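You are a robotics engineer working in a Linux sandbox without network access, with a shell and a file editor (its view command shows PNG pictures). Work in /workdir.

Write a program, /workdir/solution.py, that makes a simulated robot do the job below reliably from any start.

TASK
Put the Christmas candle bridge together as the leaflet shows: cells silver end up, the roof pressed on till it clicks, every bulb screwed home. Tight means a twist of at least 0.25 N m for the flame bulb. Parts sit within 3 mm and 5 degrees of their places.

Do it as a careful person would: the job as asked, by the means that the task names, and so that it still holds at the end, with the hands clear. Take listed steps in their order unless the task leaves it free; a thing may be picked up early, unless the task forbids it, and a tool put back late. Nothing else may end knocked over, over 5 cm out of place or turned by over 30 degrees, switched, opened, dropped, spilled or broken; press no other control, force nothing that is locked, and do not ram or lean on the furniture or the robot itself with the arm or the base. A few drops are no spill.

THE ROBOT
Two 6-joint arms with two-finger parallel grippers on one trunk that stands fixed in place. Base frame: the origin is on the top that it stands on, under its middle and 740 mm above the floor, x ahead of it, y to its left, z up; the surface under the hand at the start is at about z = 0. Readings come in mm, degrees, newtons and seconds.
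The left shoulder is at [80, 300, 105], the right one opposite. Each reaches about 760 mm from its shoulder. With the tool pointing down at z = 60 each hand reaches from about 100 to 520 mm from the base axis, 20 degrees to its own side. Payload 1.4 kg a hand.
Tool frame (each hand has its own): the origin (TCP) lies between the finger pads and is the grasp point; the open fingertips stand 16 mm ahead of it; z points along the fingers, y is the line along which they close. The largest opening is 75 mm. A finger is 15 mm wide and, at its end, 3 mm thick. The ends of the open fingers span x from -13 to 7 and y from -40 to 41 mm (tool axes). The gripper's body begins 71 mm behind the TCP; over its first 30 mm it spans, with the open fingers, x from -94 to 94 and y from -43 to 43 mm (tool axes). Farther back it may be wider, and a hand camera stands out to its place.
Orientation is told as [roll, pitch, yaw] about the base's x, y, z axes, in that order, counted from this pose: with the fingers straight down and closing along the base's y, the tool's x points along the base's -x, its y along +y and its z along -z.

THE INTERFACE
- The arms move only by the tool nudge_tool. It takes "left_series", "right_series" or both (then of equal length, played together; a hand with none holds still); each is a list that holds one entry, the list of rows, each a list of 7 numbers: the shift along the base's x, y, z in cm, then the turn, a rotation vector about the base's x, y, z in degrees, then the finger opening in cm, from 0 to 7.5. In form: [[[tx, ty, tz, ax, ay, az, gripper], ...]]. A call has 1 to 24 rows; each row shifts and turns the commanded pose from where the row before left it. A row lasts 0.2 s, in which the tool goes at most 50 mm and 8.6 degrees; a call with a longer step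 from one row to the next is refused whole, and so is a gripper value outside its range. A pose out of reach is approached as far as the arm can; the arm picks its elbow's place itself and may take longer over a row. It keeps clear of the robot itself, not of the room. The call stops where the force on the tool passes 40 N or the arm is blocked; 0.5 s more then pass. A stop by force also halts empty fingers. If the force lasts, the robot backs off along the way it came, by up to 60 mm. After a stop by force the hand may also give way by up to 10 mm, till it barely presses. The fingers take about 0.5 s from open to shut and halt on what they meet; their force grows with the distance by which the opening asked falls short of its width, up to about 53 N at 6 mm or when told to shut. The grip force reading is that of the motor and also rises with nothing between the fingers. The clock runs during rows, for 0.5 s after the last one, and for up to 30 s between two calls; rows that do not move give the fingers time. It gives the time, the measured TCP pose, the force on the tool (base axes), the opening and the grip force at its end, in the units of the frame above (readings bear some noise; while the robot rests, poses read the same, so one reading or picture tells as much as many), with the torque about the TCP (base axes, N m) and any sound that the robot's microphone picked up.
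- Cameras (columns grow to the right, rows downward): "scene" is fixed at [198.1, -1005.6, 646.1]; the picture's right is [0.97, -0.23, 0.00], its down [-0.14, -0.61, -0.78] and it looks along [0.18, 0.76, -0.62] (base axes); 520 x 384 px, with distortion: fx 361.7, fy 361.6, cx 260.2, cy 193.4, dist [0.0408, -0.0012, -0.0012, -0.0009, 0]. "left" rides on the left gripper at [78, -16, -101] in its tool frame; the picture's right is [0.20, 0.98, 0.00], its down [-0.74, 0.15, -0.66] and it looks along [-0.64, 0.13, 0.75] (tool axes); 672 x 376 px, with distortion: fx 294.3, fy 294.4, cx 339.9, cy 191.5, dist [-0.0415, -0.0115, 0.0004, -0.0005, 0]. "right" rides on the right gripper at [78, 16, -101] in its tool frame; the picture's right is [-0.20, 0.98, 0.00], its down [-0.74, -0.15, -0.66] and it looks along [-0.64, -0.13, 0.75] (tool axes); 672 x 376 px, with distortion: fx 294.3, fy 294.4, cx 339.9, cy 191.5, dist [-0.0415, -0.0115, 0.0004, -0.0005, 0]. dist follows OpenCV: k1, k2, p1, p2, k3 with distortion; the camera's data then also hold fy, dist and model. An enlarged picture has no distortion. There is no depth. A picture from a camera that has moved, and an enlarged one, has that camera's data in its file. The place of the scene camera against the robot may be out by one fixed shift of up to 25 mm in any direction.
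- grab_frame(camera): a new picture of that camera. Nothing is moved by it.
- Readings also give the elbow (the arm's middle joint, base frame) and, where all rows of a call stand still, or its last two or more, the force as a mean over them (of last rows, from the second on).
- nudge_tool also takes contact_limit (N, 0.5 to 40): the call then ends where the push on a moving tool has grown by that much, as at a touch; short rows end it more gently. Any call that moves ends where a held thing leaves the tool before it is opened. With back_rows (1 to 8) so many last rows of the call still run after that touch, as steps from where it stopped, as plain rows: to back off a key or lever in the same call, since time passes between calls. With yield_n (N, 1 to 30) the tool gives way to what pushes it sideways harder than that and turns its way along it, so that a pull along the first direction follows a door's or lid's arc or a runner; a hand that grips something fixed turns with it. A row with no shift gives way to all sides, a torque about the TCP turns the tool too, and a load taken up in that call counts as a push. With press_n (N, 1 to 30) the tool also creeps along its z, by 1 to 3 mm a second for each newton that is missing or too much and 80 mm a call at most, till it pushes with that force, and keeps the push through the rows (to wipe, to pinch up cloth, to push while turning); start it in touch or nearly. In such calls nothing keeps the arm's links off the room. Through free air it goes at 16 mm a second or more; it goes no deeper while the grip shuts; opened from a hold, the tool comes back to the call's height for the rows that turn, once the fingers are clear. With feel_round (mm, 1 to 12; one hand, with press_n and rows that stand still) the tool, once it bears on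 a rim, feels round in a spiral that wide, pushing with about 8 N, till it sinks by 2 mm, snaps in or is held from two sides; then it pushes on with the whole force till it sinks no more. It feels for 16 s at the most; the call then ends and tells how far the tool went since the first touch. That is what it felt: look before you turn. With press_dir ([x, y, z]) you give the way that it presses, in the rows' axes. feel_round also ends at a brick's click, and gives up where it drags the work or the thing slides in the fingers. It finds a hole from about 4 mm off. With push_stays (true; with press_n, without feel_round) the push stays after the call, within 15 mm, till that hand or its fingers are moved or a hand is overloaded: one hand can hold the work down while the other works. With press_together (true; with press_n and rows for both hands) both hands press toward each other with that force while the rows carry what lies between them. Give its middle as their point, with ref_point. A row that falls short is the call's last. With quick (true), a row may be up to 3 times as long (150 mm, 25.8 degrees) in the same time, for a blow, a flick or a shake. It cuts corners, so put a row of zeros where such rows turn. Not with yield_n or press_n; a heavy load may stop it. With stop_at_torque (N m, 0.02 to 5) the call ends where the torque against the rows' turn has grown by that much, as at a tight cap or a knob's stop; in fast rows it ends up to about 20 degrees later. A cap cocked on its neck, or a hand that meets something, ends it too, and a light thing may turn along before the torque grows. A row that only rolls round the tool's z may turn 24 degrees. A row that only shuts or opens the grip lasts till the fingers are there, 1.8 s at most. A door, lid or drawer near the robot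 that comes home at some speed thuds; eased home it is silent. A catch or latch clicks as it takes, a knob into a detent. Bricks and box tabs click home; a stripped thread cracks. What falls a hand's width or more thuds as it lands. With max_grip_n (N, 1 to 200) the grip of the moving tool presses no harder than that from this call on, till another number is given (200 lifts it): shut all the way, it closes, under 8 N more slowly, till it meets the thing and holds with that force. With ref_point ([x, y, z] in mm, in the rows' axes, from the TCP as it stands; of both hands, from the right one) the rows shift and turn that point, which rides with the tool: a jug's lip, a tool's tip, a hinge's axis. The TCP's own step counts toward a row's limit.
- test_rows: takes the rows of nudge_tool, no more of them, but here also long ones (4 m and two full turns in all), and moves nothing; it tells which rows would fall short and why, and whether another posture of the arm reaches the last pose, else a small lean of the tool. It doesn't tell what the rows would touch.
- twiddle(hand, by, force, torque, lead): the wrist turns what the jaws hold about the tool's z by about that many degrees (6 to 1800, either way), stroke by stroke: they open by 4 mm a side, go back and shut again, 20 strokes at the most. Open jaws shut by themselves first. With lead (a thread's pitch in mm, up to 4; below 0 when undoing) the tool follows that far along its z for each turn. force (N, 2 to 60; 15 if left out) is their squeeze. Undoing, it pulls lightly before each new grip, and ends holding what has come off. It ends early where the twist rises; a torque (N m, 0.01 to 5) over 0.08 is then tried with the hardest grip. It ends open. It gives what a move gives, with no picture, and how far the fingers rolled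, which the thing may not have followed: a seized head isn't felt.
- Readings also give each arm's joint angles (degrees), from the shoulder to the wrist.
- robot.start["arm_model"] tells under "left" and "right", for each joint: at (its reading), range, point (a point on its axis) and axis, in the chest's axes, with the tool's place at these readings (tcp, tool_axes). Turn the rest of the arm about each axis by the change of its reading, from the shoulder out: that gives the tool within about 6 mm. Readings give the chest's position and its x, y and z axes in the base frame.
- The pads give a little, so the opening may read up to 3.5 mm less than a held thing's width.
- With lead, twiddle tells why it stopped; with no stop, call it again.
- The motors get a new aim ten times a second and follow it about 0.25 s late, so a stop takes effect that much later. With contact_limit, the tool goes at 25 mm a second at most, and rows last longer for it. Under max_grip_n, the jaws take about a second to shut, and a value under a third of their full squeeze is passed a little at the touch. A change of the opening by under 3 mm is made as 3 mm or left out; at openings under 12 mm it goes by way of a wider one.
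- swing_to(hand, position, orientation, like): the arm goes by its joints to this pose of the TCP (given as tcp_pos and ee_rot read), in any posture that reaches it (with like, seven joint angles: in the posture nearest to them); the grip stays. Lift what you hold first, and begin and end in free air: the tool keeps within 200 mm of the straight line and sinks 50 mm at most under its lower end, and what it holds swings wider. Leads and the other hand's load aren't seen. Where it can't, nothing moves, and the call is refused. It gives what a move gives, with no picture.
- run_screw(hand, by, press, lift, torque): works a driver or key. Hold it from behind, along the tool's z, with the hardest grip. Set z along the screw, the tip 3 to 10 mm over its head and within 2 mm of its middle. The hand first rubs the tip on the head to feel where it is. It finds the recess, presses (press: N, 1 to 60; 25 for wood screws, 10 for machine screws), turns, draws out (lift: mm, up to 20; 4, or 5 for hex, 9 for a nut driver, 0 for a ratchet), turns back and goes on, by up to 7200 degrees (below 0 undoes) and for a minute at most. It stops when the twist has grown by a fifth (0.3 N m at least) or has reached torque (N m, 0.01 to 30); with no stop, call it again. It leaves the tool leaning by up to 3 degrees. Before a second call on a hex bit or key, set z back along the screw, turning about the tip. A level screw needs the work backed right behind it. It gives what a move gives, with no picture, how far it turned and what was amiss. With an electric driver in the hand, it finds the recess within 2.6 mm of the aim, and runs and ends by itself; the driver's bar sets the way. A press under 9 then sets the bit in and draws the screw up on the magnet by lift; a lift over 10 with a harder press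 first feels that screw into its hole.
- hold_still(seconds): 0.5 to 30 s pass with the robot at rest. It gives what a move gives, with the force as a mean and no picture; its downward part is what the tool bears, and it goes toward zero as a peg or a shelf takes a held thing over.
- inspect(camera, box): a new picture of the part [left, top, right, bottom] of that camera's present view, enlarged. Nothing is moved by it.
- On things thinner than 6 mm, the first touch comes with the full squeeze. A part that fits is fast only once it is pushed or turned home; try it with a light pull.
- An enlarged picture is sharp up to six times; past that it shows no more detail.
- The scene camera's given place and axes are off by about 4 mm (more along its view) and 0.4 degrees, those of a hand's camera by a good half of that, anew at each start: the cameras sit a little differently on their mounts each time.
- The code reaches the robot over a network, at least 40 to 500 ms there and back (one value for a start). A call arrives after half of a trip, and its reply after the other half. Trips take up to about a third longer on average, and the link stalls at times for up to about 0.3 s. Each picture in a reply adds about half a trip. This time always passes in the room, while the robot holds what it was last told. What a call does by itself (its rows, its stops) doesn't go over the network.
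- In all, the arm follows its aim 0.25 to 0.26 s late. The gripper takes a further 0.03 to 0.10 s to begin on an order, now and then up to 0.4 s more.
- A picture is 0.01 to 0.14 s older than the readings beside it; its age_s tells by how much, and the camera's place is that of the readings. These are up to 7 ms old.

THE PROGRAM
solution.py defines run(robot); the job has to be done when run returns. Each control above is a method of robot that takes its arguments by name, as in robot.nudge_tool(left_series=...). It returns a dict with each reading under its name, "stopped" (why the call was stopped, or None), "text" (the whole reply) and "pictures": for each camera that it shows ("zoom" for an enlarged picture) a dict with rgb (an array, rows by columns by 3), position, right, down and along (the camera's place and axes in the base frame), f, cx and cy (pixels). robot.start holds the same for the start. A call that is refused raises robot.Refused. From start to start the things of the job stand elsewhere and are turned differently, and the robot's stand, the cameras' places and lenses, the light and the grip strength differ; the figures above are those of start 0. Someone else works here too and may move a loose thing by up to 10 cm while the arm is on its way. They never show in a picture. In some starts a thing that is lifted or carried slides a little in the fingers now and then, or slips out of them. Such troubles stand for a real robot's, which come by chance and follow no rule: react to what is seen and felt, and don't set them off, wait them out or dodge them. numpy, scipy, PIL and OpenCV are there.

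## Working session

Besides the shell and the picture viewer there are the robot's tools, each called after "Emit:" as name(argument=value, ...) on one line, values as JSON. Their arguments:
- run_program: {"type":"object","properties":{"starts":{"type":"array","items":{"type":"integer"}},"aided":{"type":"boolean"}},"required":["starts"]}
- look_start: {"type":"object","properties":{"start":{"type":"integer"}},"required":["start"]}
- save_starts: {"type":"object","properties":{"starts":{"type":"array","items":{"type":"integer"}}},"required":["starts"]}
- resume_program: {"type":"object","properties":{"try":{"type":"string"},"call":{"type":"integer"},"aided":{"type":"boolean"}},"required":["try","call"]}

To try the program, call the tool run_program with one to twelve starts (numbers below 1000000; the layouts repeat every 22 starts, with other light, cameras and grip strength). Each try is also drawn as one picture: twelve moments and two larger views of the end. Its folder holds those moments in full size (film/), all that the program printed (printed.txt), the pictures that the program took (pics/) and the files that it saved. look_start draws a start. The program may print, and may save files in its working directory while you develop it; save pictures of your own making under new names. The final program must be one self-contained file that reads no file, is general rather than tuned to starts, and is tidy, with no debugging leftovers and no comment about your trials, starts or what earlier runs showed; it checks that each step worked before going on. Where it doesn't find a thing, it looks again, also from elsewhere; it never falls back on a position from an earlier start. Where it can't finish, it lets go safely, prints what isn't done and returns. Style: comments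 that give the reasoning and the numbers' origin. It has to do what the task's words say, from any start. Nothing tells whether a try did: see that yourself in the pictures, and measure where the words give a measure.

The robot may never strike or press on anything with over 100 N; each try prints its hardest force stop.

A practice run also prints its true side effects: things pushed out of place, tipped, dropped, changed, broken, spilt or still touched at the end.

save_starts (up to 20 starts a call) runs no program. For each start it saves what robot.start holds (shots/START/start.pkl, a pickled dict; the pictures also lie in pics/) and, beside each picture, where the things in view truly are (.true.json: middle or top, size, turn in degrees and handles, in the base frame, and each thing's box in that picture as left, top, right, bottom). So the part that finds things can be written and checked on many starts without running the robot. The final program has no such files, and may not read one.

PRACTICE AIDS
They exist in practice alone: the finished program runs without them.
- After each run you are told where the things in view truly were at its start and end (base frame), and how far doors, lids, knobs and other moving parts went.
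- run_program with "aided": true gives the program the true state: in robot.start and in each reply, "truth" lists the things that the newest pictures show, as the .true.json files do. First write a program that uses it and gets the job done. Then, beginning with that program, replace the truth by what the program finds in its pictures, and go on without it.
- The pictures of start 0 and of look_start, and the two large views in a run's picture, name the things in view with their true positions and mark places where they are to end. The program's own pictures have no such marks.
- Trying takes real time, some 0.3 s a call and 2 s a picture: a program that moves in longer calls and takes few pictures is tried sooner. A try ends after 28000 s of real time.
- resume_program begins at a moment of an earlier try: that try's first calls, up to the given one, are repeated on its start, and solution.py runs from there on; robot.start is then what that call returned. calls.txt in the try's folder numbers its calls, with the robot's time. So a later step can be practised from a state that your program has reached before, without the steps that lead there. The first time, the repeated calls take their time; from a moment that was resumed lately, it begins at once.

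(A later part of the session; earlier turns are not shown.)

```bash
cd /workdir && cat src/a_base.py src/b_track.py src/c_things.py
```

```text
import contextlib
import copy
import functools
import math

import cv2
import numpy as np
from scipy.spatial import ConvexHull
from scipy.spatial.transform import Rotation

cv2.setNumThreads(1)
HANDS = ("left", "right")
EX, EY, EZ = np.eye(3)
DEG = math.pi / 180


# ---------------------------------------------------------------- geometry (mm, radians)

def rot(v):
    """The rotation matrix of a rotation vector, or a stack of them."""
    v = np.asarray(v, float)
    return cv2.Rodrigues(v)[0] if v.ndim == 1 else Rotation.from_rotvec(v).as_matrix()


def rotvec(R):
    """The rotation vector of R; written out because OpenCV rounds tiny turns to nothing."""
    v = np.array([R[2, 1] - R[1, 2], R[0, 2] - R[2, 0], R[1, 0] - R[0, 1]]) / 2
    s, c = np.linalg.norm(v), (np.trace(R) - 1) / 2
    if c < -0.9:
        return cv2.Rodrigues(np.ascontiguousarray(R))[0].ravel()
    return v * (math.atan2(s, c) / s if s > 1e-9 else 1.0)


def pose(p=(0, 0, 0), R=np.eye(3)):
    """A 4 x 4 pose, or a stack of them."""
    p = np.asarray(p, float)
    T = np.zeros(np.broadcast_shapes(p.shape[:-1], R.shape[:-2]) + (4, 4))
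    T[..., :3, :3], T[..., :3, 3], T[..., 3, 3] = R, p, 1.0
    return T


def inv(T):
    R = np.swapaxes(T[..., :3, :3], -1, -2)
    return pose(-(R @ T[..., :3, 3:])[..., 0], R)


def apply(T, X):
    """Points carried by a pose; a stack of poses gives a stack of point sets."""
    X = np.asarray(X, float) @ np.swapaxes(T[..., :3, :3], -1, -2)
    return X + (T[:3, 3] if T.ndim == 2 else T[..., None, :3, 3])


def unit(v):
    v = np.asarray(v, float)
    return v / np.maximum(np.linalg.norm(v, axis=-1, keepdims=True), 1e-12)


def norm(v):
    return float(np.linalg.norm(v))


def cross(a, b):
    return a[..., [1, 2, 0]] * b[..., [2, 0, 1]] - a[..., [2, 0, 1]] * b[..., [1, 2, 0]]


def angle(a, b):
    return math.atan2(norm(cross(a, b)), float(np.dot(a, b)))


def wrap(a):
    return (a + math.pi) % (2 * math.pi) - math.pi


def turn_between(a, b):
    """The smallest rotation that takes direction a to direction b."""
    n = cross(a, b)
    if norm(n) < 1e-9:
        n = cross(a, EX if abs(a[0]) < 0.9 else EY)
    return rot(unit(n) * angle(a, b))


def shifted(T, d):
    return pose(T[..., :3, 3] + d, T[..., :3, :3])


def turned(T, v, about):
    """T turned by the rotation vector v about a point."""
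    return pose(about, rot(v)) @ shifted(T, -np.asarray(about))


def moved(T, step):
    """T shifted by step[:3] and turned about its own origin by step[3:]."""
    return pose(T[:3, 3] + step[:3], rot(step[3:]) @ T[:3, :3])


def gap(A, B):
    """The step that leads from pose A to pose B."""
    return np.concatenate([B[:3, 3] - A[:3, 3], rotvec(B[:3, :3] @ A[:3, :3].T)])


def on_table(x, y, yaw=0.0):
    return pose((x, y, 0), rot(EZ * yaw))


def yaw_of(T):
    return math.atan2(T[1, 0], T[0, 0])


DOWN = np.diag([-1.0, 1.0, -1.0])


def tool_axes(heading, lean=0.0):
    """Tool axes: the hand's camera looks toward `heading`, and the fingers lean that way from straight down."""
    return rot(np.multiply.outer(heading, EZ)) @ rot(np.multiply.outer(lean, -EY)) @ DOWN


def read_pose(reply, hand):
    roll, pitch, yaw = np.radians(reply[hand + "_ee_rot"])
    return pose(reply[hand + "_tcp_pos"], rot(EZ * yaw) @ rot(EY * pitch) @ rot(EX * roll) @ DOWN)


# ---------------------------------------------------------------- kinematics

class Chain:
    """One arm's kinematics. The link lengths are those of robot.start["arm_model"] folded back to zero angles.

    Its third joint never moves and is left out. All methods also take stacks."""
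    SHOULDER, UPPER, FORE, WRIST, REACH, OFFSET = 20.0, 264.0, (-60.0, 245.0), 74.0, 166.3, 44.0

    def __init__(self, start, hand):
        model = start["arm_model"][hand]
        self.sign = 1.0 if hand == "right" else -1.0
        self.foot = np.array([*model["point"][0][:2], start["chest position"][2]]).round()
        self.limits = np.radians(np.delete(np.array(model["range"], float), 2, axis=0))

    def frames(self, q):
        """The tool's pose, and a point on and the direction of each joint's axis."""
        s, q = self.sign, np.asarray(q)[..., None]
        q1, q2, q3, q4, q5, q6 = (q[..., k, :] for k in range(6))
        out, n = np.cos(q1) * EX + s * np.sin(q1) * EY, np.cos(q1) * EY - s * np.sin(q1) * EX

        def tipped(a):
            return out * np.sin(a) + EZ * np.cos(a), out * np.cos(a) - EZ * np.sin(a)

        shoulder = self.foot + self.SHOULDER * out
        elbow = shoulder + self.UPPER * tipped(q2)[0]
        u, v = tipped(q2 + q3)
        wrist = elbow + self.FORE[1] * u + self.FORE[0] * v
        u, v = tipped(q2 + q3 + q4)
        centre = wrist + self.WRIST * u
        z = u * np.sin(q5) + s * n * np.cos(q5)
        w = cross(z, v)
        x, y = v * np.cos(q6) + s * w * np.sin(q6), w * np.cos(q6) - s * v * np.sin(q6)
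        return (pose(centre + self.REACH * z + self.OFFSET * x, np.stack([x, y, z], -1)),
                np.stack([self.foot + 0 * n, shoulder, elbow, wrist, centre, centre], -2),
                np.stack([s * EZ + 0 * n, n, n, n, s * v, s * z], -2))

    def forward(self, q):
        return self.frames(q)[0]

    def inverse(self, T, strict=False):
        """Joint angles with the elbow up, limits unchecked. Out of reach they are the nearest, or NaN if `strict`."""
        s = self.sign
        x, y, z = (T[..., :3, k] for k in range(3))
        centre = T[..., :3, 3] - self.REACH * z - self.OFFSET * x - self.foot
        q1 = np.arctan2(centre[..., 1], centre[..., 0])
        c, d = np.cos(q1), np.sin(q1)
        z_out, z_across = z[..., 0] * c + z[..., 1] * d, z[..., 1] * c - z[..., 0] * d
        pitch = np.arctan2(z_out, z[..., 2]) % (2 * math.pi)
        q5 = np.arctan2(np.hypot(z_out, z[..., 2]), s * z_across)
        r = np.hypot(centre[..., 0], centre[..., 1]) - self.WRIST * np.sin(pitch) - self.SHOULDER
        h = centre[..., 2] - self.WRIST * np.cos(pitch)
        fore = math.hypot(*self.FORE)
        bend = (r * r + h * h - self.UPPER ** 2 - fore ** 2) / (2 * self.UPPER * fore)
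        bend = np.arccos(np.where(strict & (np.abs(bend) > 1), np.nan, bend.clip(-1, 1)))
        q2 = np.arctan2(r, h) - np.arctan2(fore * np.sin(bend), self.UPPER + fore * np.cos(bend))
        q3 = bend - math.atan2(*self.FORE)
        v = np.stack([c * np.cos(pitch), d * np.cos(pitch), -np.sin(pitch)], -1)
        q6 = s * np.arctan2(-(y * v).sum(-1), (x * v).sum(-1))
        return np.stack([s * q1, q2, q3, wrap(pitch - q2 - q3), q5, q6], -1)


# ---------------------------------------------------------------- shapes

class Solid:
    """A convex piece of a thing: corners for its outline, faces for what it hides."""

    def __init__(self, corners, colour=None, coarse=None):
        self.corners, self.colour = np.array(corners, float), colour
        faces = ConvexHull(self.corners if coarse is None else coarse).equations
        self.faces = np.unique(faces.round(4), axis=0)
        self.centre = (self.corners.min(0) + self.corners.max(0)) / 2
        self.radius = np.linalg.norm(self.corners - self.centre, axis=1).max()

    def entry(self, eye, rays):
        """After how many of its own lengths each ray from the eye enters this solid; infinite if it passes by."""
        rate, room = rays @ self.faces[:, :3].T, -(self.faces[:, :3] @ eye + self.faces[:, 3])
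        t = room / np.where(np.abs(rate) < 1e-9, 1e-9, rate)
        enter, leave = np.where(rate < 0, t, 0).max(1), np.where(rate >= 0, t, np.inf).min(1)
        return np.where(enter < leave, enter, np.inf)

    def hides(self, eye, X):
        """Which points lie behind this solid by more than 1 mm, seen from the eye."""
        return self.entry(eye, X - eye) < 1 - 1.0 / np.linalg.norm(X - eye, axis=1)

    def distance(self, X):
        """A lower bound of the points' distance from the solid; below zero inside."""
        return (X @ self.faces[:, :3].T + self.faces[:, 3]).max(-1)


class Rim:
    """A round edge, seen from the side that `facing` points to along z; if it lies in a hollow, through that one's `mouth`."""

    def __init__(self, centre, radius, colour, facing=1, mouth=None):
        self.centre, self.radius, self.colour, self.facing = np.array(centre, float), radius, colour, facing
        self.corners, self.mouth = ring(radius, 0, 48) + centre, mouth

    def frames(self, eye, X):
        """Which of the points are seen through this rim."""
        through = X + (eye - X) * (self.centre[2] - X[:, 2:]) / (eye[2] - X[:, 2:])
        return np.linalg.norm(through - self.centre, axis=1) < self.radius - 0.7


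def slab(lo, hi):
    """A box to keep clear of: its pose, half sizes and the radius of its upright edges."""
    lo, hi = np.array(lo, float), np.array(hi, float)
    return pose((lo + hi) / 2), (hi - lo) / 2 - (2, 2, 0), 2.0


def rod(radius, a, b):
    a, b = np.array(a, float), np.array(b, float)
    return pose((a + b) / 2, turn_between(EZ, b - a)), EZ * norm(b - a) / 2, radius


def ring(radius, z, n):
    a = np.arange(n) * 2 * math.pi / n
    return np.c_[radius * np.cos(a), radius * np.sin(a), np.full(n, float(z))]


def lathe(profile, colour=None, at=(0, 0, 0)):
    """A turned solid from (radius, z) pairs."""
    fine, coarse = (np.vstack([ring(r, z, n) for r, z in profile]) + at for n in (40, 12))
    return Solid(fine, colour, coarse)


def block(lo, hi, colour=None, bevel=0.0):
    lo, hi = np.array(lo, float), np.array(hi, float)
    signs = np.array([[i, j, k] for i in (-1, 1) for j in (-1, 1) for k in (-1, 1)])
    sharp = (lo + hi) / 2 + signs * (hi - lo) / 2
    if not bevel:
        return Solid(sharp, colour)
    fan = np.array([unit([i, j, k]) for i in (0, 1) for j in (0, 1) for k in (0, 1) if i + j + k])
    return Solid(np.vstack([c + bevel * s * (fan - 1) for c, s in zip(sharp, signs)]), colour, sharp)


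# ---------------------------------------------------------------- pictures

def feature(rgb, colour):
    """A measure that is higher on a thing of this colour than on what surrounds it; ratios, so light matters little."""
    r, g, b = rgb[..., 0] + 4, rgb[..., 1] + 4, rgb[..., 2] + 4
    if colour == "any":
        return 0 * r
    if colour == "red":
        return np.clip((1 - np.maximum(g, b) / r - 0.3) / 0.3, 0, 1)
    if colour in ("dark", "slate"):
        return -np.log(np.maximum(np.maximum(r, g), b))
    if colour == "white":
        return np.log(np.minimum(np.minimum(r, g), b)) - 3 * np.clip(b / r - 1, 0, 0.3)
    if colour == "yellow":
        return np.clip((1 - b / g - 0.05) / 0.6, -0.2, 1)
    if colour == "wood":
        return np.clip((1 - b / g + 0.15) / 0.45, 0, 1)
    if colour == "green":
        return np.clip(1 - r / g, -0.8, 0.5) - np.log(b)  # a cell's shiny edges mirror the table, but darker
    return 0.7 * np.log(g) - np.clip(np.log(b / r) / 0.35, 0, 1)


HAND_FOCUS, TABLE_BLUE = 294.3, np.array([107.0, 130.0, 151.0])


def balance(data):
    """Gains that take out a camera's cast and brightness; the bluest fifth of what is not dark is the table."""
    rgb = data["rgb"][::3, ::3].reshape(-1, 3) + 1.0
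    rgb = rgb[rgb[:, 1] > 60]
    blue = np.log(rgb[:, 2] / rgb[:, 0])
    return TABLE_BLUE / np.median(rgb[np.abs(blue - np.percentile(blue, 85)) < 0.07], 0)


class Picture:
    """An undistorted picture; T is the camera's pose (right, down, along) as well as it is known."""
    maps = {}

    def __init__(self, data, gains=(1, 1, 1)):
        rgb = np.ascontiguousarray(data["rgb"])
        self.h, self.w = rgb.shape[:2]
        self.f, self.c = float(data["f"]), np.array([data["cx"], data["cy"]], float)
        if "dist" in data:
            key = (self.w, self.f, *self.c, *data["dist"])
            if key not in self.maps:
                K, flat = ([[self.f, 0, self.c[0]], [0, fy, self.c[1]], [0, 0, 1]] for fy in (data["fy"], self.f))
                self.maps[key] = cv2.initUndistortRectifyMap(np.array(K), np.array(data["dist"], float), None,
                                                             np.array(flat), (self.w, self.h), cv2.CV_32FC1)
            rgb = cv2.remap(rgb, *self.maps[key], cv2.INTER_CUBIC, borderMode=cv2.BORDER_REPLICATE)
            self.c -= 0.64  # so that whole and enlarged pictures of one view lie on each other
        self.rgb, self.enlarged = rgb * np.array(gains, np.float32), "dist" not in data
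        u, _, v = np.linalg.svd(np.array([data["right"], data["down"], data["along"]], float).T)
        self.given = pose(data["position"], u @ v)
        self.T = self.given
        self.covered = np.zeros((self.h, self.w), np.uint8)

    def pixels(self, C):
        return self.c + self.f * C[..., :2] / np.maximum(C[..., 2:], 1.0)

    def project(self, X):
        return self.pixels(apply(inv(self.T), X))

    def scale(self, X):
        """Pixels to a millimetre at the point X."""
        return self.f / max((X - self.T[:3, 3]) @ self.T[:3, 2], 0.5 * norm(X - self.T[:3, 3]), 1.0)

    def window(self, uv, half, scale):
        """A square part of this view to draw in, and the affine map that leads there."""
        view, corner = copy.copy(self), np.round(uv - half)
        view.f, view.c = self.f * scale, (self.c - corner) * scale
        view.w = view.h = int(2 * half * scale) + 1
        return view, np.c_[np.eye(2), -corner] * scale

    def rays(self, uv):
        d = (np.asarray(uv, float) - self.c) / self.f
        return np.concatenate([d, np.ones_like(d[..., :1])], -1) @ self.T[:3, :3].T

    def on_level(self, uv, z):
        d = self.rays(uv)
        return self.T[:3, 3] + d * (z - self.T[2, 3]) / np.minimum(d[..., 2:], -1e-3)

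    def shows(self, uv, border=3):
        """Which pixels lie in the picture and are not covered by the hand's own fingers."""
        u, v = np.round(uv[..., 0]).astype(int), np.round(uv[..., 1]).astype(int)
        ok = (u >= border) & (v >= border) & (u < self.w - border) & (v < self.h - border)
        return ok & (self.covered[np.clip(v, 0, self.h - 1), np.clip(u, 0, self.w - 1)] == 0)

    def outline(self, corners, T):
        """The outline of a convex solid at pose T, as points in the camera's axes; None if it is out of sight."""
        C = apply(inv(self.T) @ T, corners)
        near = 0.3 * np.linalg.norm(C, axis=1).min() + 1
        front = C[:, 2] > near
        if front.sum() < 3:
            return None
        if not front.all():
            a, b = C[front][::1 + front.sum() // 30, None], C[~front][None, ::1 + (~front).sum() // 30]
            cut = a + (b - a) * (a[..., 2:] - near) / (a[..., 2:] - b[..., 2:])
            C = np.vstack([C[front], cut.reshape(-1, 3)])
        uv = self.pixels(C)
        if (uv.max(0) < 0).any() or (uv.min(0) > (self.w, self.h)).any():
            return None
        return C[cv2.convexHull(uv.astype(np.float32), returnPoints=False).ravel()]

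    def paint(self, mask, solids, T, value=1, margin=0):
        for s in solids:
            C = self.outline(s.corners, T) if isinstance(s, Solid) else None
< truncated lines 361-417 >
...ros((0, 2)), np.zeros((0, 2)), np.zeros(0, int)
    X, uv, n, owner = (np.concatenate(a) for a in zip(*found))
    keep = np.ones(len(X), bool)
    # An outline in front of another piece of its own colour does not show.
    for colour in {pieces[k].colour for k in polygons}:
        same = [k for k in polygons if pieces[k].colour == colour]
        if len(same) > 1:
            mask = pic.blank()
            for k in same:
                cv2.fillConvexPoly(mask, np.round(polygons[k].clip(-8e3, 8e3) * 8).astype(np.int32), 1, shift=3)
            u, v = np.round(uv + 2.5 * n).astype(int).clip(0, (pic.w - 1, pic.h - 1)).T
            keep &= ~(np.isin(owner, same) & (mask[v, u] > 0))
    sunk = [k for k, s in enumerate(pieces) if isinstance(s, Rim) and s.mouth]
    for k in sunk:
        keep[owner == k] &= pieces[k].mouth.frames(eye, X[owner == k])
    for solids, S in [(pieces, T), *others]:
        M = inv(S) @ T
        e, Y = apply(M, eye), apply(M, X)
        rays = (Y - e) / np.linalg.norm(Y - e, axis=1)[:, None]
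        for k, s in enumerate(solids):
            if isinstance(s, Solid):
                d = s.centre - e
                near = keep & (d @ d - (rays @ d) ** 2 < s.radius ** 2)
                if solids is pieces:
                    near &= ~np.isin(owner, sunk + [k])
                if near.any():
                    keep[near] = ~s.hides(e, Y[near])
    return X[keep], uv[keep], n[keep], owner[keep]


def find_edges(pic, uv, n, colours, reach):
    """For each point, how far along its normal the colour's edge lies, and whether one was found."""
    steps = np.arange(-reach - 3, reach + 4)
    at = (uv[:, None] + steps[None, :, None] * n[:, None]).astype(np.float32)
    along = np.c_[-n[:, 1], n[:, 0]].astype(np.float32)[:, None]
    rgb = sum(cv2.remap(pic.rgb, at + k * along, None, cv2.INTER_LINEAR, borderMode=cv2.BORDER_REPLICATE)
              for k in (-1, 0, 1)) / 3
    F = np.zeros(rgb.shape[:2], np.float32)
    for colour in set(colours):
        rows = colours == colour
        F[rows] = feature(rgb[rows], colour)

    def drop(values):
        return (values[:, 1:-5] + values[:, 2:-4] - values[:, 4:-2] - values[:, 5:-1]) / 2

    fall = np.minimum(drop(F), 0.9) + 0.05 * (F[:, 2:-4] - F[:, 4:-2])
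    # From close by any sharp step will do for an edge; so too for the roof, which may be lighter than its own shadow.
    if pic.enlarged or "slate" in colours:
        change = np.linalg.norm(drop(np.log(rgb + 4)), axis=-1)
        fall = np.maximum(fall, np.minimum(2.2 * change, 0.17 + 0.3 * change))
    fall = fall * pic.shows(at[:, 5:-1]) * pic.shows(at[:, 1:-5])
    best = np.argmax(fall * (1 - 0.5 * (steps[3:-3] / (reach + 1)) ** 2), 1)
    rows = np.arange(len(uv))
    # The share of the inner colour in the pixels across the edge places it to a fraction of a pixel.
    window = rgb[rows[:, None], best[:, None] + np.arange(7)]
    inner, outer = window[:, :2].mean(1), window[:, 5:].mean(1)
    step = inner - outer
    share = np.einsum("nkc,nc->nk", window[:, 1:6] - outer[:, None], step) / ((step * step).sum(1)[:, None] + 1e-3)
    good = (fall[rows, best] > 0.17) & (np.linalg.norm(step, axis=1) > 7)
    return best - reach - 2.5 + share.clip(-0.1, 1.1).sum(1), good


class Fit:
    """A fitted pose: info is the inverse covariance of (shift, turn about the thing's origin) in base axes."""

    def __init__(self, T, info, hits, total):
        self.T, self.info, self.hits, self.total = T, info, hits, total
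        self.share = hits / max(total, 1)


def fit_edges(views, pieces, T, doubt, reaches, begin=None):
    """Move a model until its edges lie on those in the pictures.

    views holds (picture, what else stands in it); doubt is the covariance of the pose given; reaches are the search
    widths, from coarse to fine. Their unit is a pixel, or 0.2 mm if that is more: the models are no better."""
    start, prior, T = T, np.linalg.inv(doubt), T if begin is None else begin
    names = np.array([str(s.colour) for s in pieces])
    info, hits, total = np.zeros((6, 6)), 0, 0
    for reach in reaches:
        J, miss, total = [], [], 0
        for pic, others in views:
            grain = max(1.0, 0.2 * pic.scale(T[:3, 3]))
            X, uv, n, owner = edge_points(pic, pieces, T, others, 4 * grain)
            total += len(X)
            if len(X) == 0:
                continue
            d, good = find_edges(pic, uv, n, names[owner], round(reach * grain))
            arm = X[good] @ T[:3, :3].T
            C = apply(inv(pic.T), arm + T[:3, 3])
            g = np.c_[n[good], -(n[good] * C[:, :2]).sum(1) / C[:, 2]] * pic.f / C[:, 2:] @ pic.T[:3, :3].T
            J.append(np.c_[g / grain, cross(arm, g) / grain, np.ones(len(g))])
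            miss.append(d[good] / grain)
        if sum(len(m) for m in miss) < 6:
            return Fit(T, np.zeros((6, 6)), 0, total)
        J, miss = np.vstack(J), np.concatenate(miss)
        away = gap(start, T)
        move = np.zeros(7)
        for scale in np.geomspace(reach, max(0.2 * reach, 0.7), 5):
            r = miss - J @ move
            # Neighbouring edge points share their errors, so many count for little more than twenty.
            w = 1 / (1 + (r / scale) ** 2) ** 2 / max(0.5, 0.1 * reach) ** 2 / (1 + len(r) / 20)
            # The seventh unknown lets blur move all edges in or out by half a unit, which is then not taken for depth.
            full = (J * w[:, None]).T @ J + np.diag([0] * 6 + [1 / 0.5 ** 2])
            move = np.linalg.solve(full + np.pad(prior, (0, 1)), J.T @ (w * miss) - np.r_[prior @ away, 0])
        info = full[:6, :6] - np.outer(full[:6, 6], full[6, :6]) / full[6, 6]
        T = moved(T, move[:6])
        hits = int((np.abs(miss - J @ move) < 1.3).sum())
    return Fit(T, info, hits, total)


def match_outline(pic, kind, votes, uv, extent, level=0.0):
    """Rests on this level, within `extent` pixels of uv, whose outline suits the votes (1 for, -1 against), with scores up to 1.

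    The best of each rest and half turn is given, best first."""
    size = kind.radius * pic.scale(pic.on_level(uv, 20))
    view, warp = pic.window(uv, 1.5 * size + extent, min(1.0, (14 + kind.radius / 6) / size))
    field = cv2.warpAffine(votes, warp, (view.w, view.h))
    trim = [s for s in kind.pieces if s.colour != kind.pieces[0].colour and s.centre[2] > kind.pieces[0].centre[2]]
    best = {}
    for k, (rest, period) in enumerate(kind.rests):
        centre = apply(rest, kind.pieces[0].centre)
        X = pic.on_level(uv, centre[2] + level)
        for yaw in np.arange(0, period + 1e-3 * (period == 0), min(15 * DEG, 20 / kind.radius)):
            T = pose(X, rot(EZ * yaw)) @ shifted(rest, -centre)
            inner = view.paint(view.paint(view.blank(), kind.body, T), trim, T, 0)
            outer = cv2.dilate(inner, np.ones((3, 3), np.uint8), iterations=3)
            if inner.sum() < 8:
                continue
            u, v, w, h = cv2.boundingRect(outer)
            outer -= cv2.dilate(inner, np.ones((3, 3), np.uint8))
            stencil = (inner / inner.sum() - outer / max(outer.sum(), 1)).astype(np.float32)[v:v + h, u:u + w] / 2
            _, score, _, corner = cv2.minMaxLoc(cv2.matchTemplate(field, stencil, cv2.TM_CCORR))
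            if score > best.get((k, yaw // math.pi), (0, 0))[1]:
                best[k, yaw // math.pi] = shifted(T, view.on_level(view.project(X) + corner - (u, v), X[2]) - X), score
    return sorted(best.values(), key=lambda match: -match[1])


def spread(shift, turn, R=np.eye(3)):
    """The covariance of a pose from standard errors (mm, degrees) along the axes R."""
    B = np.kron(np.eye(2), R)
    return B @ np.diag(np.r_[np.ones(3) * shift, np.ones(3) * turn * DEG] ** 2) @ B.T


# ---------------------------------------------------------------- the things (sizes fitted to enlarged pictures, mm)

class Kind:
    """A kind of thing, with its origin in the middle of its foot and z up its axis.

    pieces are what it shows, close what it shows when enlarged, prisms what it takes up, and shade its colour class.
    Each rest is a way that it can lie on the table: a pose, and the turn about the upright after which it looks the
    same again (0: it is round)."""

    def __init__(self, name, count, shade, pieces, prisms, rests, close=None):
        self.name, self.count, self.shade, self.pieces, self.prisms = name, count, shade, pieces, prisms
        self.rests, self.seats = rests, ()
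        self.close = self.on_bridge = close or pieces
        self.body = [s for s in pieces if s.colour in (pieces[0].colour, "silver")]
        corners = np.vstack([s.corners for s in pieces])
        self.low, self.high = corners.min(0), corners.max(0)
        self.centre, self.radius = (self.low + self.high) / 2, norm(self.high - self.low) / 2
        rng, body = np.random.default_rng(0), pieces[0]
        self.face = np.prod(np.sort(np.ptp(body.corners, axis=0))[1:])
        a, b = body.corners[rng.integers(len(body.corners), size=(2, 48))]
        self.inside = body.centre + 0.85 * (a + rng.random((48, 1)) * (b - a) - body.centre)

    def balls_at(self, T):
        """Balls that fill it out when it is carried at the pose T."""
        size = self.high - self.low
        r = size.min() / 2
        counts = np.ceil((size - 2 * r) / r - 0.1).astype(int) + 1
        X = np.stack(np.meshgrid(*map(np.linspace, self.low + r, self.high - r, counts)), -1).reshape(-1, 3)
        if self.rests[0][1] == 0 and size[0] > size[2]:
            X = ring(size[0] / 2 - r, r, 12)
        return np.c_[apply(T, X), np.full(len(X), r * 1.1)]


def lowest(kind, T):
    return min(apply(T, s.corners)[:, 2].min() for s in kind.pieces)


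def lying(radius):
    return pose((0, 0, radius), rot(EY * math.pi / 2))


def holder(name, half, height, seats, more, prisms=()):
    lo, hi = (-half[0], -half[1], 0), (*half, height)
    kind = Kind(name, 1, "wood", [block(lo, hi, "wood", 1), *more], [slab(lo, hi), *prisms], [(pose(), math.pi)])
    kind.seats = seats
    return kind


# The bridge's axes: origin on the table under the middle post, x away from the cottage, y along the row.
STEPS = [np.array([0.0, 72.0 * k, 88.0 - 24.0 * abs(k)]) for k in range(-2, 3)]
POST, PLATE_TOP, EAVES, LIP = 66.0, 17.8, 45.4, 52.0
COTTAGE = np.array([-69.8, 0, 0])
CELL_HOLES = [COTTAGE + (0, y, LIP) for y in (-16, 16)]

RED_PARTS = [block((-97, -189, 1.1), (29, 189, PLATE_TOP), "red", 1.5)] + [
    block((-23.3, y - 35.4, 14), (23.3, y + 35.4, z), "red", 1.5) for _, y, z in STEPS]
WHITE_PARTS = [block(COTTAGE + (-20.8, -33.9, PLATE_TOP), COTTAGE + (20.8, 33.9, EAVES), "white"),
               block(COTTAGE + (-17.4, -30.2, EAVES), COTTAGE + (17.4, 30.2, LIP), "white")]
BRIDGE = Kind("bridge", 1, "red",
              RED_PARTS + WHITE_PARTS + [lathe([(7, 0), (7, POST)], "dark", s) for s in STEPS]
              + [Rim(s + EZ * POST, 5.5, "dark") for s in STEPS] + [Rim(c, 7.6, "dark") for c in CELL_HOLES],
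              [slab(s.corners.min(0), s.corners.max(0)) for s in RED_PARTS + WHITE_PARTS]
              + [rod(7, s, s + EZ * POST) for s in STEPS], [(pose(), 2 * math.pi)])

# From afar the sides of a cell's silver end only mirror their surroundings.
CELL_SHAFT, CELL_END = lathe([(6.9, 0), (6.9, 33.4)], "green"), [(6.9, 48.1), (6.4, 48.8)]
CELL = Kind("cell", 2, "cell", [CELL_SHAFT, lathe([(6.9, 33.4), (6.9, 47.6)]), lathe([(6.9, 47.6), *CELL_END], "silver")],
            [rod(7, (0, 0, 0), (0, 0, 50))], [(pose(), 0), (lying(7), 2 * math.pi)],
            [CELL_SHAFT, lathe([(6.9, 33.4), *CELL_END], "silver")])
ROOF = Kind("roof", 1, "dark",
            [Solid([(x, y, z) for x, z in ((-21.2, 0), (21.2, 0), (-21.2, 24.3), (21.2, 24.3), (0, 40.7))
                    for y in (-34.2, 34.2)], "slate")],
            [slab((-21.2, -34.2, 0), (21.2, 34.2, 29)), slab((-13, -34.2, 0), (13, 34.2, 41))], [(pose(), math.pi)])
DISH_WALL, DISH_MOUTH = [(16, 0), (20.85, 1.9), (20.9, 12)], Rim((0, 0, 12), 19.04, "any")
DISH_RIMS = [Rim((0, 0, 12), 20.9, "yellow"), DISH_MOUTH, Rim((0, 0, 3), 7.78, "any", mouth=DISH_MOUTH)]
DISH = Kind("dish", 5, "warm", [lathe(DISH_WALL, "yellow")], [rod(21, (0, 0, 0), (0, 0, 12))], [(pose(), 0)],
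            [lathe(DISH_WALL, "yellow"), *DISH_RIMS])
DISH.on_bridge = [lathe(DISH_WALL), *DISH_RIMS[:2]]  # there its wall mirrors the red
SLEEVE = Kind("sleeve", 5, "white",
              [lathe([(10.85, 0.4), (10.85, 61.6)], "white"), Rim((0, 0, 61.8), 7.7, "dark"), Rim((0, 0, 0.2), 7.7, "dark", -1)],
              [rod(11, (0, 0, 0), (0, 0, 62))], [(pose(), 0), (lying(11), math.pi)])
GLASS = lathe([(7.1, 9.6), (9.5, 13.8), (10.3, 20), (10.3, 27.7), (7.8, 37.6), (4.9, 45), (1.25, 54)], "yellow")
THREAD = [(2.8, 0.35), (4.26, 2), (4.26, 9.6)]
BULB = Kind("bulb", 5, "warm", [GLASS, lathe(THREAD)],
            [rod(4.5, (0, 0, 0), (0, 0, 54)), rod(10.4, (0, 0, 10), (0, 0, 33)), rod(8.5, (0, 0, 33), (0, 0, 44))],
            [(lying(10.3), 2 * math.pi)], [GLASS, lathe(THREAD, "silver")])
BULB.on_bridge = BULB.pieces
PARTS = (CELL, ROOF, DISH, SLEEVE, BULB)

ROW = 47.8 * np.arange(-2, 3)
HOLDERS = (holder("bulb strip", (22, 119), 17.8, [(BULB, (0, y, 9)) for y in ROW], [Rim((0, y, 17.8), 4.9, "dark") for y in ROW]),
           holder("peg strip", (21.4, 119), 11.8, [(SLEEVE, (0, y, 12)) for y in ROW],
                  [lathe([(6.4, 11.8), (6.4, 33.1)], "wood", (0, y, 0)) for y in ROW], [rod(6.5, (0, y, 0), (0, y, 33.5)) for y in ROW]),
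           holder("cell block", (19.9, 42), 22.1, [(CELL, (0, y, 5)) for y in (-21, 21)],
                  [Rim((0, y, 22.1), 7.7, "dark") for y in (-21, 21)]))
BULB_STRIP, PEG_STRIP = HOLDERS[:2]

# The leaflet stands like a tent; its origin is in the middle of the front edge. Sizes include 8 mm to spare.
LEAFLET = Kind("leaflet", 1, "white", [Solid([(x, y, z) for x, z in ((-8, 0), (148, 273), (160, 273), (260, 0))
                                             for y in (-221, 221)])],
               [(pose((0, 0, 0), rot(EY * 30 * DEG)) @ T, half, r) for T, half, r in [slab((-7, -221, -10), (60, 221, 312))]]
               + [slab((120, -221, 0), (260, 221, 200))], [(pose(), 2 * math.pi)])
TABLE = np.array([(-470, -690), (350, 690)])  # in the bridge's axes; a wall stands behind its far edge

# A finger's sections: z, the x of its two edges, and the y of its two faces counted from the pad.
FINGER = np.array([(16, 6.5, -5.6, -0.1, 2.9), (-10.1, 7, -27.3, 0.5, 6.8), (-53.9, 8, -55.3, 2.8, 24), (-70, 8.4, -72, 2, 24)])
LINK = Kind("stretch of an arm", 0, None, [lathe([(30, -42), (46, -15), (46, 15), (30, 42)])], [], [])
CARRIAGE = [block((-94, -46, -100), (16, 46, -66))]


def fingers(opening):
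    pieces = []
    for side in (-1, 1):
        cuts = [[(x, side * (opening / 2 + y), z) for x in (near, far) for y in (inner, outer)]
                for z, near, far, inner, outer in FINGER]
        pieces += [Solid(cuts[0] + cuts[1], "dark"), Solid(cuts[1] + cuts[2] + cuts[3], "dark")]
    return pieces
```

```bash
cd /workdir && sed -n 1,10p src/b_track.py >/dev/null; sed -n 172,242p src/b_track.py; cat src/d_belief.py src/e_room.py
```

```text
            C = np.vstack([C[front], cut.reshape(-1, 3)])
        uv = self.pixels(C)
        if (uv.max(0) < 0).any() or (uv.min(0) > (self.w, self.h)).any():
            return None
        return C[cv2.convexHull(uv.astype(np.float32), returnPoints=False).ravel()]

    def paint(self, mask, solids, T, value=1, margin=0):
        for s in solids:
            C = self.outline(s.corners, T) if isinstance(s, Solid) else None
            if C is not None:
                uv = self.pixels(C).clip(-8e3, 8e3) + margin
                cv2.fillConvexPoly(mask, np.round(uv * 8).astype(np.int32), value, shift=3)
        return mask

    def blank(self):
        return np.zeros((self.h, self.w), np.uint8)

    def grown(self, mask, by):
        """The mask made wider by so many pixels of a whole picture, or narrower if that is below zero."""
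        kernel = cv2.getStructuringElement(cv2.MORPH_ELLIPSE, (2 * round(abs(by) * self.f / HAND_FOCUS) + 1,) * 2)
        return (cv2.dilate if by > 0 else cv2.erode)(mask.astype(np.uint8), kernel)

    def shades(self):
        """Which pixels have the colour of each kind of thing, after the table's blue was balanced to TABLE_BLUE."""
        r, g, b = np.moveaxis(cv2.GaussianBlur(self.rgb, (0, 0), 0.7) + 4, -1, 0)
        red = np.maximum(g, b) < 0.62 * r
        green = (r + b < 1.76 * g) & (r < 0.8 * g) & (b < 1.08 * g)
        gold = (b < 0.56 * g) & ~red & (r > 0.85 * g)
        wood = (b < 0.82 * g) & ~gold & ~red & (r > g)
        return dict(red=red, green=green, gold=gold, wood=wood, warm=gold | wood | (red & (b < 0.6 * g)),
                    cell=green | ((b > 0.72 * r) & (b < 1.2 * r) & (g > 72)),
                    table=(b > 1.25 * r) & ~green & (g > 60), white=(b > 0.87 * r) & (b < 1.17 * r) & (g > 72),
                    dark=(b > r) & (b < 1.32 * r) & (g < 105), light=(b < 1.25 * r) & (g > 66))


# ---------------------------------------------------------------- fitting a model's edges to pictures

def edge_points(pic, pieces, T, others, spacing):
    """Points (thing's axes), outward normals (picture) and colours of the edges that the camera can see."""
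    to_thing = inv(T) @ pic.T
    eye = to_thing[:3, 3]
    found, polygons = [], {}
    for k, s in enumerate(pieces):
        if isinstance(s, Rim) and s.facing * unit(eye - s.centre)[2] < 0.25:
            continue
        C = pic.outline(s.corners, T) if s.colour else None
        if C is None or len(C) < 3:
            continue
        uv = pic.pixels(C)
        if isinstance(s, Solid):
            polygons[k] = uv
        side = np.roll(uv, -1, 0) - uv
        length = np.linalg.norm(side, axis=1) + 1e-9
        ends = np.cumsum(length)
        at = np.arange(spacing / 2, ends[-1], min(spacing, ends[-1] / 16))
        i = np.searchsorted(ends, at)
        j = (i + 1) % len(C)
        t = (1 - (ends[i] - at) / length[i])[:, None]
        t = t * C[i, 2:] / (t * C[i, 2:] + (1 - t) * C[j, 2:])
        P, n = C[i] + t * (C[j] - C[i]), np.c_[side[i, 1], -side[i, 0]] / length[i, None]
        p = pic.pixels(P)
        ok = pic.shows(p + 2 * n) & pic.shows(p - 2 * n)
        found.append((apply(to_thing, P[ok]), p[ok], n[ok], np.full(ok.sum(), k)))
    if not found:
        return np.zeros((0, 3)), np.zeros((0, 2)), np.zeros((0, 2)), np.zeros(0, int)
    X, uv, n, owner = (np.concatenate(a) for a in zip(*found))
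    keep = np.ones(len(X), bool)
    # An outline in front of another piece of its own colour does not show.
    for colour in {pieces[k].colour for k in polygons}:
        same = [k for k in polygons if pieces[k].colour == colour]


# ---------------------------------------------------------------- what is known, and how well

class Arm(Chain):
    """An arm together with the errors of its readings, which are some millimetres and degrees.

    The errors are a pose of the foot, a pose of the camera on the wrist, and five terms for each joint: an offset,
    an eccentric encoder (sine, cosine), sag under the links' weight, and a rest that only holds nearby."""
    WEIGHTS = np.array([12.0, 10.0, 4.5, 3.5, 7.0])  # newtons; rough values do, since the sag per N m is learned
    NEARBY, NEARBY_RANGE = 0.08 * DEG, 10 * DEG
    DOUBT = np.r_[[12, 12, 8], np.radians(np.r_[[1.5] * 3, [1, 1, 1, 3, 3, 3], [0.25] * 12, [0, .1, .1, .5, .5, .5]]),
                  [NEARBY] * 6, [4, 4, 4], np.radians([1.5] * 3)]

    def __init__(self, start, hand):
        super().__init__(start, hand)
        self.hand = hand
        self.base, self.slack = pose(self.foot), np.zeros((5, 6))
        self.camera = inv(read_pose(start, hand)) @ Picture(start["pictures"][hand]).given
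        self.tcp = inv(self.camera)  # the point between the pads, as the camera sees it
        self.q = self.inverse(read_pose(start, hand))

    def terms(self, q):
        T, points, axes = self.frames(q)
        middles = np.concatenate([(points[..., 1:5, :] + points[..., 2:6, :]) / 2,
                                  points[..., 5:, :] + 70 * T[..., None, :3, 2]], -2)
        carried = np.triu(np.ones((6, 5)), -1) * self.WEIGHTS / 1000
        moments = carried @ middles - carried.sum(1)[:, None] * points
        torque = moments[..., 0] * axes[..., 1] - moments[..., 1] * axes[..., 0]
        return np.stack([np.ones_like(q), np.sin(q), np.cos(q), torque, np.ones_like(q)], -2)

    def links(self, q):
        """For joint readings q: the camera's true pose, and the joints' true points and axes."""
        T, points, axes = self.frames(q + (self.terms(q) * self.slack).sum(-2))
        B = self.base @ pose(-self.foot)
        return B @ T @ self.camera, apply(B, points), axes @ B[:3, :3].T

    def eye(self, q=None):
        return self.links(self.q if q is None else q)[0]

    def tool(self, q=None):
        return self.eye(q) @ self.tcp

    def solve(self, T):
        """The joint readings at which the tool truly stands at T; NaN where it cannot."""
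        true = self.inverse(pose(self.foot) @ inv(self.base) @ T @ inv(self.camera @ self.tcp), strict=True)
        q = true - self.slack[0]
        for _ in range(2):
            q = true - (self.terms(q) * self.slack).sum(-2)
        return q

    def leeway(self, q):
        """How far the nearest joint is from its limit; the elbow counts as stretched 12 degrees before it is."""
        low = np.maximum(self.limits[:, 0], np.radians([-180, -180, 26, -180, -180, -180]))
        return np.nan_to_num(np.minimum(q - low, self.limits[:, 1] - q).min(-1), nan=-9.0)

    def effect(self, X):
        """How each error term moves a thing at X that rides with the camera."""
        eye, points, axes = self.links(self.q)

        def about(directions, origins):
            return np.vstack([cross(directions, X - origins).T, directions.T])

        joints = about(axes, points)
        return np.hstack([np.eye(6)[:, :3], about(np.eye(3), self.base[:3, 3]), *(joints * t for t in self.terms(self.q)),
                          np.vstack([eye[:3, :3], np.zeros((3, 3))]), about(eye[:3, :3].T, eye[:3, 3])])

    def amend(self, step):
        self.base = moved(self.base, step[:6])
        self.slack = self.slack + step[6:36].reshape(5, 6)
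        self.camera = self.camera @ pose(step[36:39], rot(step[39:]))


class Thing:
    """Something on the table. `holder` is the arm that carries it, and `grip` its pose in that tool's axes."""

    def __init__(self, kind, T):
        self.kind, self.T = kind, T
        self.holder = self.grip = self.grip_doubt = self.hold = self.place = None
        self.sightings = self.misses = self.failures = 0

    def amend(self, step):
        self.T = moved(self.T, step)


class Belief:
    """A Kalman filter over the arms' errors and the things' poses: every look at a thing also calibrates the arm."""

    def __init__(self):
        self.members, self.P = [], np.zeros((0, 0))

    def add(self, member, cov):
        n = len(self.P)
        self.P = np.pad(self.P, (0, len(cov)))
        self.P[n:, n:] = cov
        member.slot = np.arange(n, len(self.P))
        self.members.append(member)

    def remove(self, member):
        if member in self.members:
            self.members.remove(member)
            self.P = np.delete(np.delete(self.P, member.slot, 0), member.slot, 1)
            for other in self.members:
                other.slot = other.slot - len(member.slot) * (other.slot[0] > member.slot[0])

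    def doubt(self, member):
        return self.P[np.ix_(member.slot, member.slot)]

    def loosen(self, member, cov):
        self.P[np.ix_(member.slot, member.slot)] += cov

    def arrive(self, arm, q):
        """The arm now reads q: what only held near its last posture fades."""
        if norm(q - arm.q) > 1e-6:
            keep = 0.97 * np.exp(-np.abs(q - arm.q) / arm.NEARBY_RANGE)
            nearby = arm.slot[30:36]
            self.P[nearby] *= keep[:, None]
            self.P[:, nearby] *= keep
            self.P[nearby, nearby] += (1 - keep ** 2) * arm.NEARBY ** 2
            arm.slack[4] *= keep
            arm.q = q

    def seen_from(self, arm, thing):
        """How the thing's pose against the arm's camera hangs on the unknowns, and that pose's covariance."""
        H = np.zeros((6, len(self.P)))
        H[:, thing.slot] = np.eye(6)
        if arm:
            H[:, arm.slot] = -arm.effect(thing.T[:3, 3])
        return H, H @ self.P @ H.T

    def absorb(self, H, S, step, info):
        """Take in a fit that began with the covariance S, moved by `step` and brought the information `info`."""
        gain = np.linalg.solve(S, H @ self.P).T
        self.P -= gain @ (S - np.linalg.inv(np.linalg.inv(S) + info)) @ gain.T
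        self.P = (self.P + self.P.T) / 2
        change = gain @ step
        for member in self.members:
            member.amend(change[member.slot])

    def pin(self, arm, thing, T, cov):
        """The thing is at T, within that covariance: in the room, or against the arm's hand if one is given."""
        H, S = self.seen_from(arm, thing)
        self.absorb(H, S, S @ np.linalg.solve(S + cov, gap(thing.T, T)), np.linalg.inv(cov))


# ---------------------------------------------------------------- keeping clear

def balls_between(a, b, radius, count):
    return np.c_[np.linspace(a, b, count), np.full(count, radius)]


def hand_balls(sign, opening):
    """The gripper as balls (x, y, z, radius) in the tool's axes; small and close at the tips, where room is tight."""
    balls = []
    for z, count in ((14.5, 3), (8, 3), (1, 4), (-6, 5), (-13, 5), (-22, 5), (-33, 4), (-45, 4), (-58, 4)):
        r = np.interp(-z, -FINGER[:, 0], FINGER[:, 4]) / 2
        far = max(-7 - 0.8 * (16 - z), -30) - 1.42 * max(-13 - z, 0)
        for y in (opening / 2 + r, -opening / 2 - r):
            balls.append(balls_between((7 - r, y, z), (far + r, y, z), r, count))
    for x in (-78, -52, -26, -2):
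        balls.append(balls_between((x, -30, -85), (x, 30, -85), 15, 4))
    balls.append(balls_between((-44, 0, -112), (-44, 0, -166), 38, 3))
    balls.append(balls_between((5, 6 * sign, -115), (66, 14 * sign, -112), 10, 4))
    balls.append([(84, 16 * sign, -108, 18)])
    return np.vstack(balls)


def arm_balls(points, axes):
    """Upper arm, forearm and wrist as balls; the forearm leaves the elbow 60 mm to one side."""
    _, shoulder, elbow, wrist, centre, _ = np.moveaxis(points, -2, 0)
    along, across = unit(wrist - elbow), cross(unit(wrist - elbow), axes[..., 2, :])
    bend = elbow + 14.3 * along + 58.3 * across
    spans = ((shoulder, elbow, (0.5, 0.67, 0.83, 1)), (bend, wrist, (0, 0.17, 0.33, 0.5, 0.67, 0.83, 1)), (wrist, centre, (0.5,)),
             (centre, centre + 45 * cross(unit(centre - wrist), axes[..., 3, :]), (1,)))
    X = np.stack([a + s * (b - a) for a, b, shares in spans for s in shares], -2)
    return X, np.array([44.0, 44, 44, 52, 48] + [40] * 8)


class Obstacles:
    """Prisms with rounded edges, each given as (T, half sizes, radius)."""

    def __init__(self, prisms):
        self.prisms = []
        for T, half, radius in prisms:
            extent = np.abs(T[:3, :3]) @ (half + (radius, radius, 0))
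            self.prisms.append((inv(T), half, radius, T[:3, 3] - extent, T[:3, 3] + extent))

    def distances(self, X, radii, far=30.0):
        """For each set of balls in the stack X, how far it is from each prism, counted up to `far`."""
        sets, radii = len(X), np.tile(radii, len(X))
        X = X.reshape(-1, 3)
        found = np.full((sets, len(self.prisms)), far)
        low, high = X.T - radii - far, X.T + radii + far
        all_low, all_high = low.min(1), high.max(1)
        for k, (M, half, radius, lo, hi) in enumerate(self.prisms):
            if (all_low > hi).any() or (all_high < lo).any():
                continue
            near = np.flatnonzero((low[2] < hi[2]) & (low[0] < hi[0]) & (high[0] > lo[0]) & (low[1] < hi[1]) & (high[1] > lo[1]))
            out = np.abs(apply(M, X[near])) - half
            side, end = np.hypot(np.maximum(out[:, 0], 0), np.maximum(out[:, 1], 0)) - radius, out[:, 2]
            d = np.full(len(X), far)
            d[near] = np.hypot(np.maximum(side, 0), np.maximum(end, 0)) + np.minimum(np.maximum(side, end), 0) - radii[near]
            found[:, k] = d.reshape(sets, -1).min(1)
        return found


class Room(Obstacles):
    """What one arm has to keep clear of. Its hand also stays above the height `floor`."""
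    # The robot refuses to bring a hand, as its readings have it, into this space round the arms' feet, or so near to its own
    # shoulder; both mapped with test_rows.
    SHOULDER_GUARD = 53.0
    GUARDED = Obstacles([(pose((60, y, 0)), np.array(half), radius) for y in (-300, 300)
                         for half, radius in (((3, 71, 60), 42.0), ((0, 0, 142), 56.0))])

    def __init__(self, arm, prisms, floor=0.0):
        super().__init__(prisms)
        self.arm, self.floor = arm, floor

    def clearances(self, Q, balls):
        """For each posture, how far the arm and the balls on its tool are from each prism, from the robot, and last from the floor.

        What is far from the fingertips is less exactly known and modelled, so it is counted up to 5 mm larger."""
        eye, points, axes = self.arm.links(Q)
        X = apply(eye @ self.arm.tcp, balls[:, :3])
        radii = balls[:, 3] + np.clip((-balls[:, 2] - 20) / 15, 0, 5)
        links, thick = arm_balls(points, axes)
        own = np.linalg.norm(X[:, ::4, None] - links[:, None, :4], axis=-1) - radii[::4, None] - thick[:4] - 24
        read = apply(self.arm.forward(Q), balls[:, :3])
        guarded = np.minimum(self.GUARDED.distances(read, radii).min(1),
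                             (np.linalg.norm(read - self.arm.frames(Q)[1][:, 1:2], axis=-1) - radii).min(1) - self.SHOULDER_GUARD)
        return np.c_[self.distances(np.concatenate([X, links], 1), np.r_[radii, thick]), own.min((1, 2)), guarded,
                     (links[..., 2] - thick).min(1), (X[..., 2] - radii).min(1) - self.floor]

    def clearance(self, Q, balls):
        return self.clearances(Q, balls).min(1) if len(Q) else np.zeros(0)


LEVERS = np.array([450.0, 450, 350, 260, 210, 130])  # about how far the hand's outermost part goes for a radian


def length(dq):
    return np.linalg.norm(dq * LEVERS, axis=-1)


def find_route(room, start, goal, balls, rng, margin=14.0):
    """Corners of a free way in joint space, or None. Two trees grow toward each other, then corners are cut."""
    ends = np.array([start, goal])
    tight = room.clearances(ends, balls) - 1  # what is close at either end may be left or neared along a slope

    def free_share(a, b):
        count = int(length(b - a) / 9) + 2
        Q = np.linspace(a, b, count)
        need = np.minimum((tight + 0.12 * length(Q[:, None] - ends)[..., None]).min(1), margin)
        hit = np.flatnonzero((room.clearances(Q, balls) < need).any(1))
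        return 1.0 if len(hit) == 0 else max(hit[0] - 2, 0) / count

    def grow(tree, toward, most):
        k = int(np.argmin(length(np.array([q for q, _ in tree]) - toward)))
        a = tree[k][0]
        b = a + (toward - a) * min(1.0, most / max(length(toward - a), 1e-6))
        share = free_share(a, b)
        if share > 0:
            tree.append((a + share * (b - a), k))
        return share

    def branch(tree):
        k, way = len(tree) - 1, []
        while k is not None:
            way.append(tree[k][0])
            k = tree[k][1]
        return way

    if free_share(start, goal) == 1:
        return [start, goal]
    trees, limits = ([(start, None)], [(goal, None)]), room.arm.limits + np.radians([4, -4])
    for turn in range(700):
        mine, other = trees[turn % 2], trees[1 - turn % 2]
        # Samples lie between the ends, with the arm drawn back and up, and spread wider as the search goes on.
        sample = start + rng.random(6) * (goal - start) - rng.random() * np.radians([0, 30, 10, 0, 0, 0])
        sample = np.clip(sample + rng.normal(size=6) * (0.15 + turn / 400), *limits.T)
        if grow(mine, sample, 250) > 0 and grow(other, mine[-1][0], 9e3) == 1:
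            break
    else:
        return None
    way = branch(trees[0])[::-1] + branch(trees[1])[1:]
    for _ in range(25):
        i, j = np.sort(rng.choice(len(way) - 1, 2))
        a, b = (way[k] + rng.random() * (way[k + 1] - way[k]) for k in (i, j))
        if i < j and free_share(a, b) == 1:
            way = way[:i + 1] + [a, b] + way[j + 1:]
    corners, i = [start], 0
    while i < len(way) - 1:
        i = next(j for j in range(len(way) - 1, i, -1) if j == i + 1 or free_share(way[i], way[j]) == 1)
        corners.append(way[i])
    return corners
```

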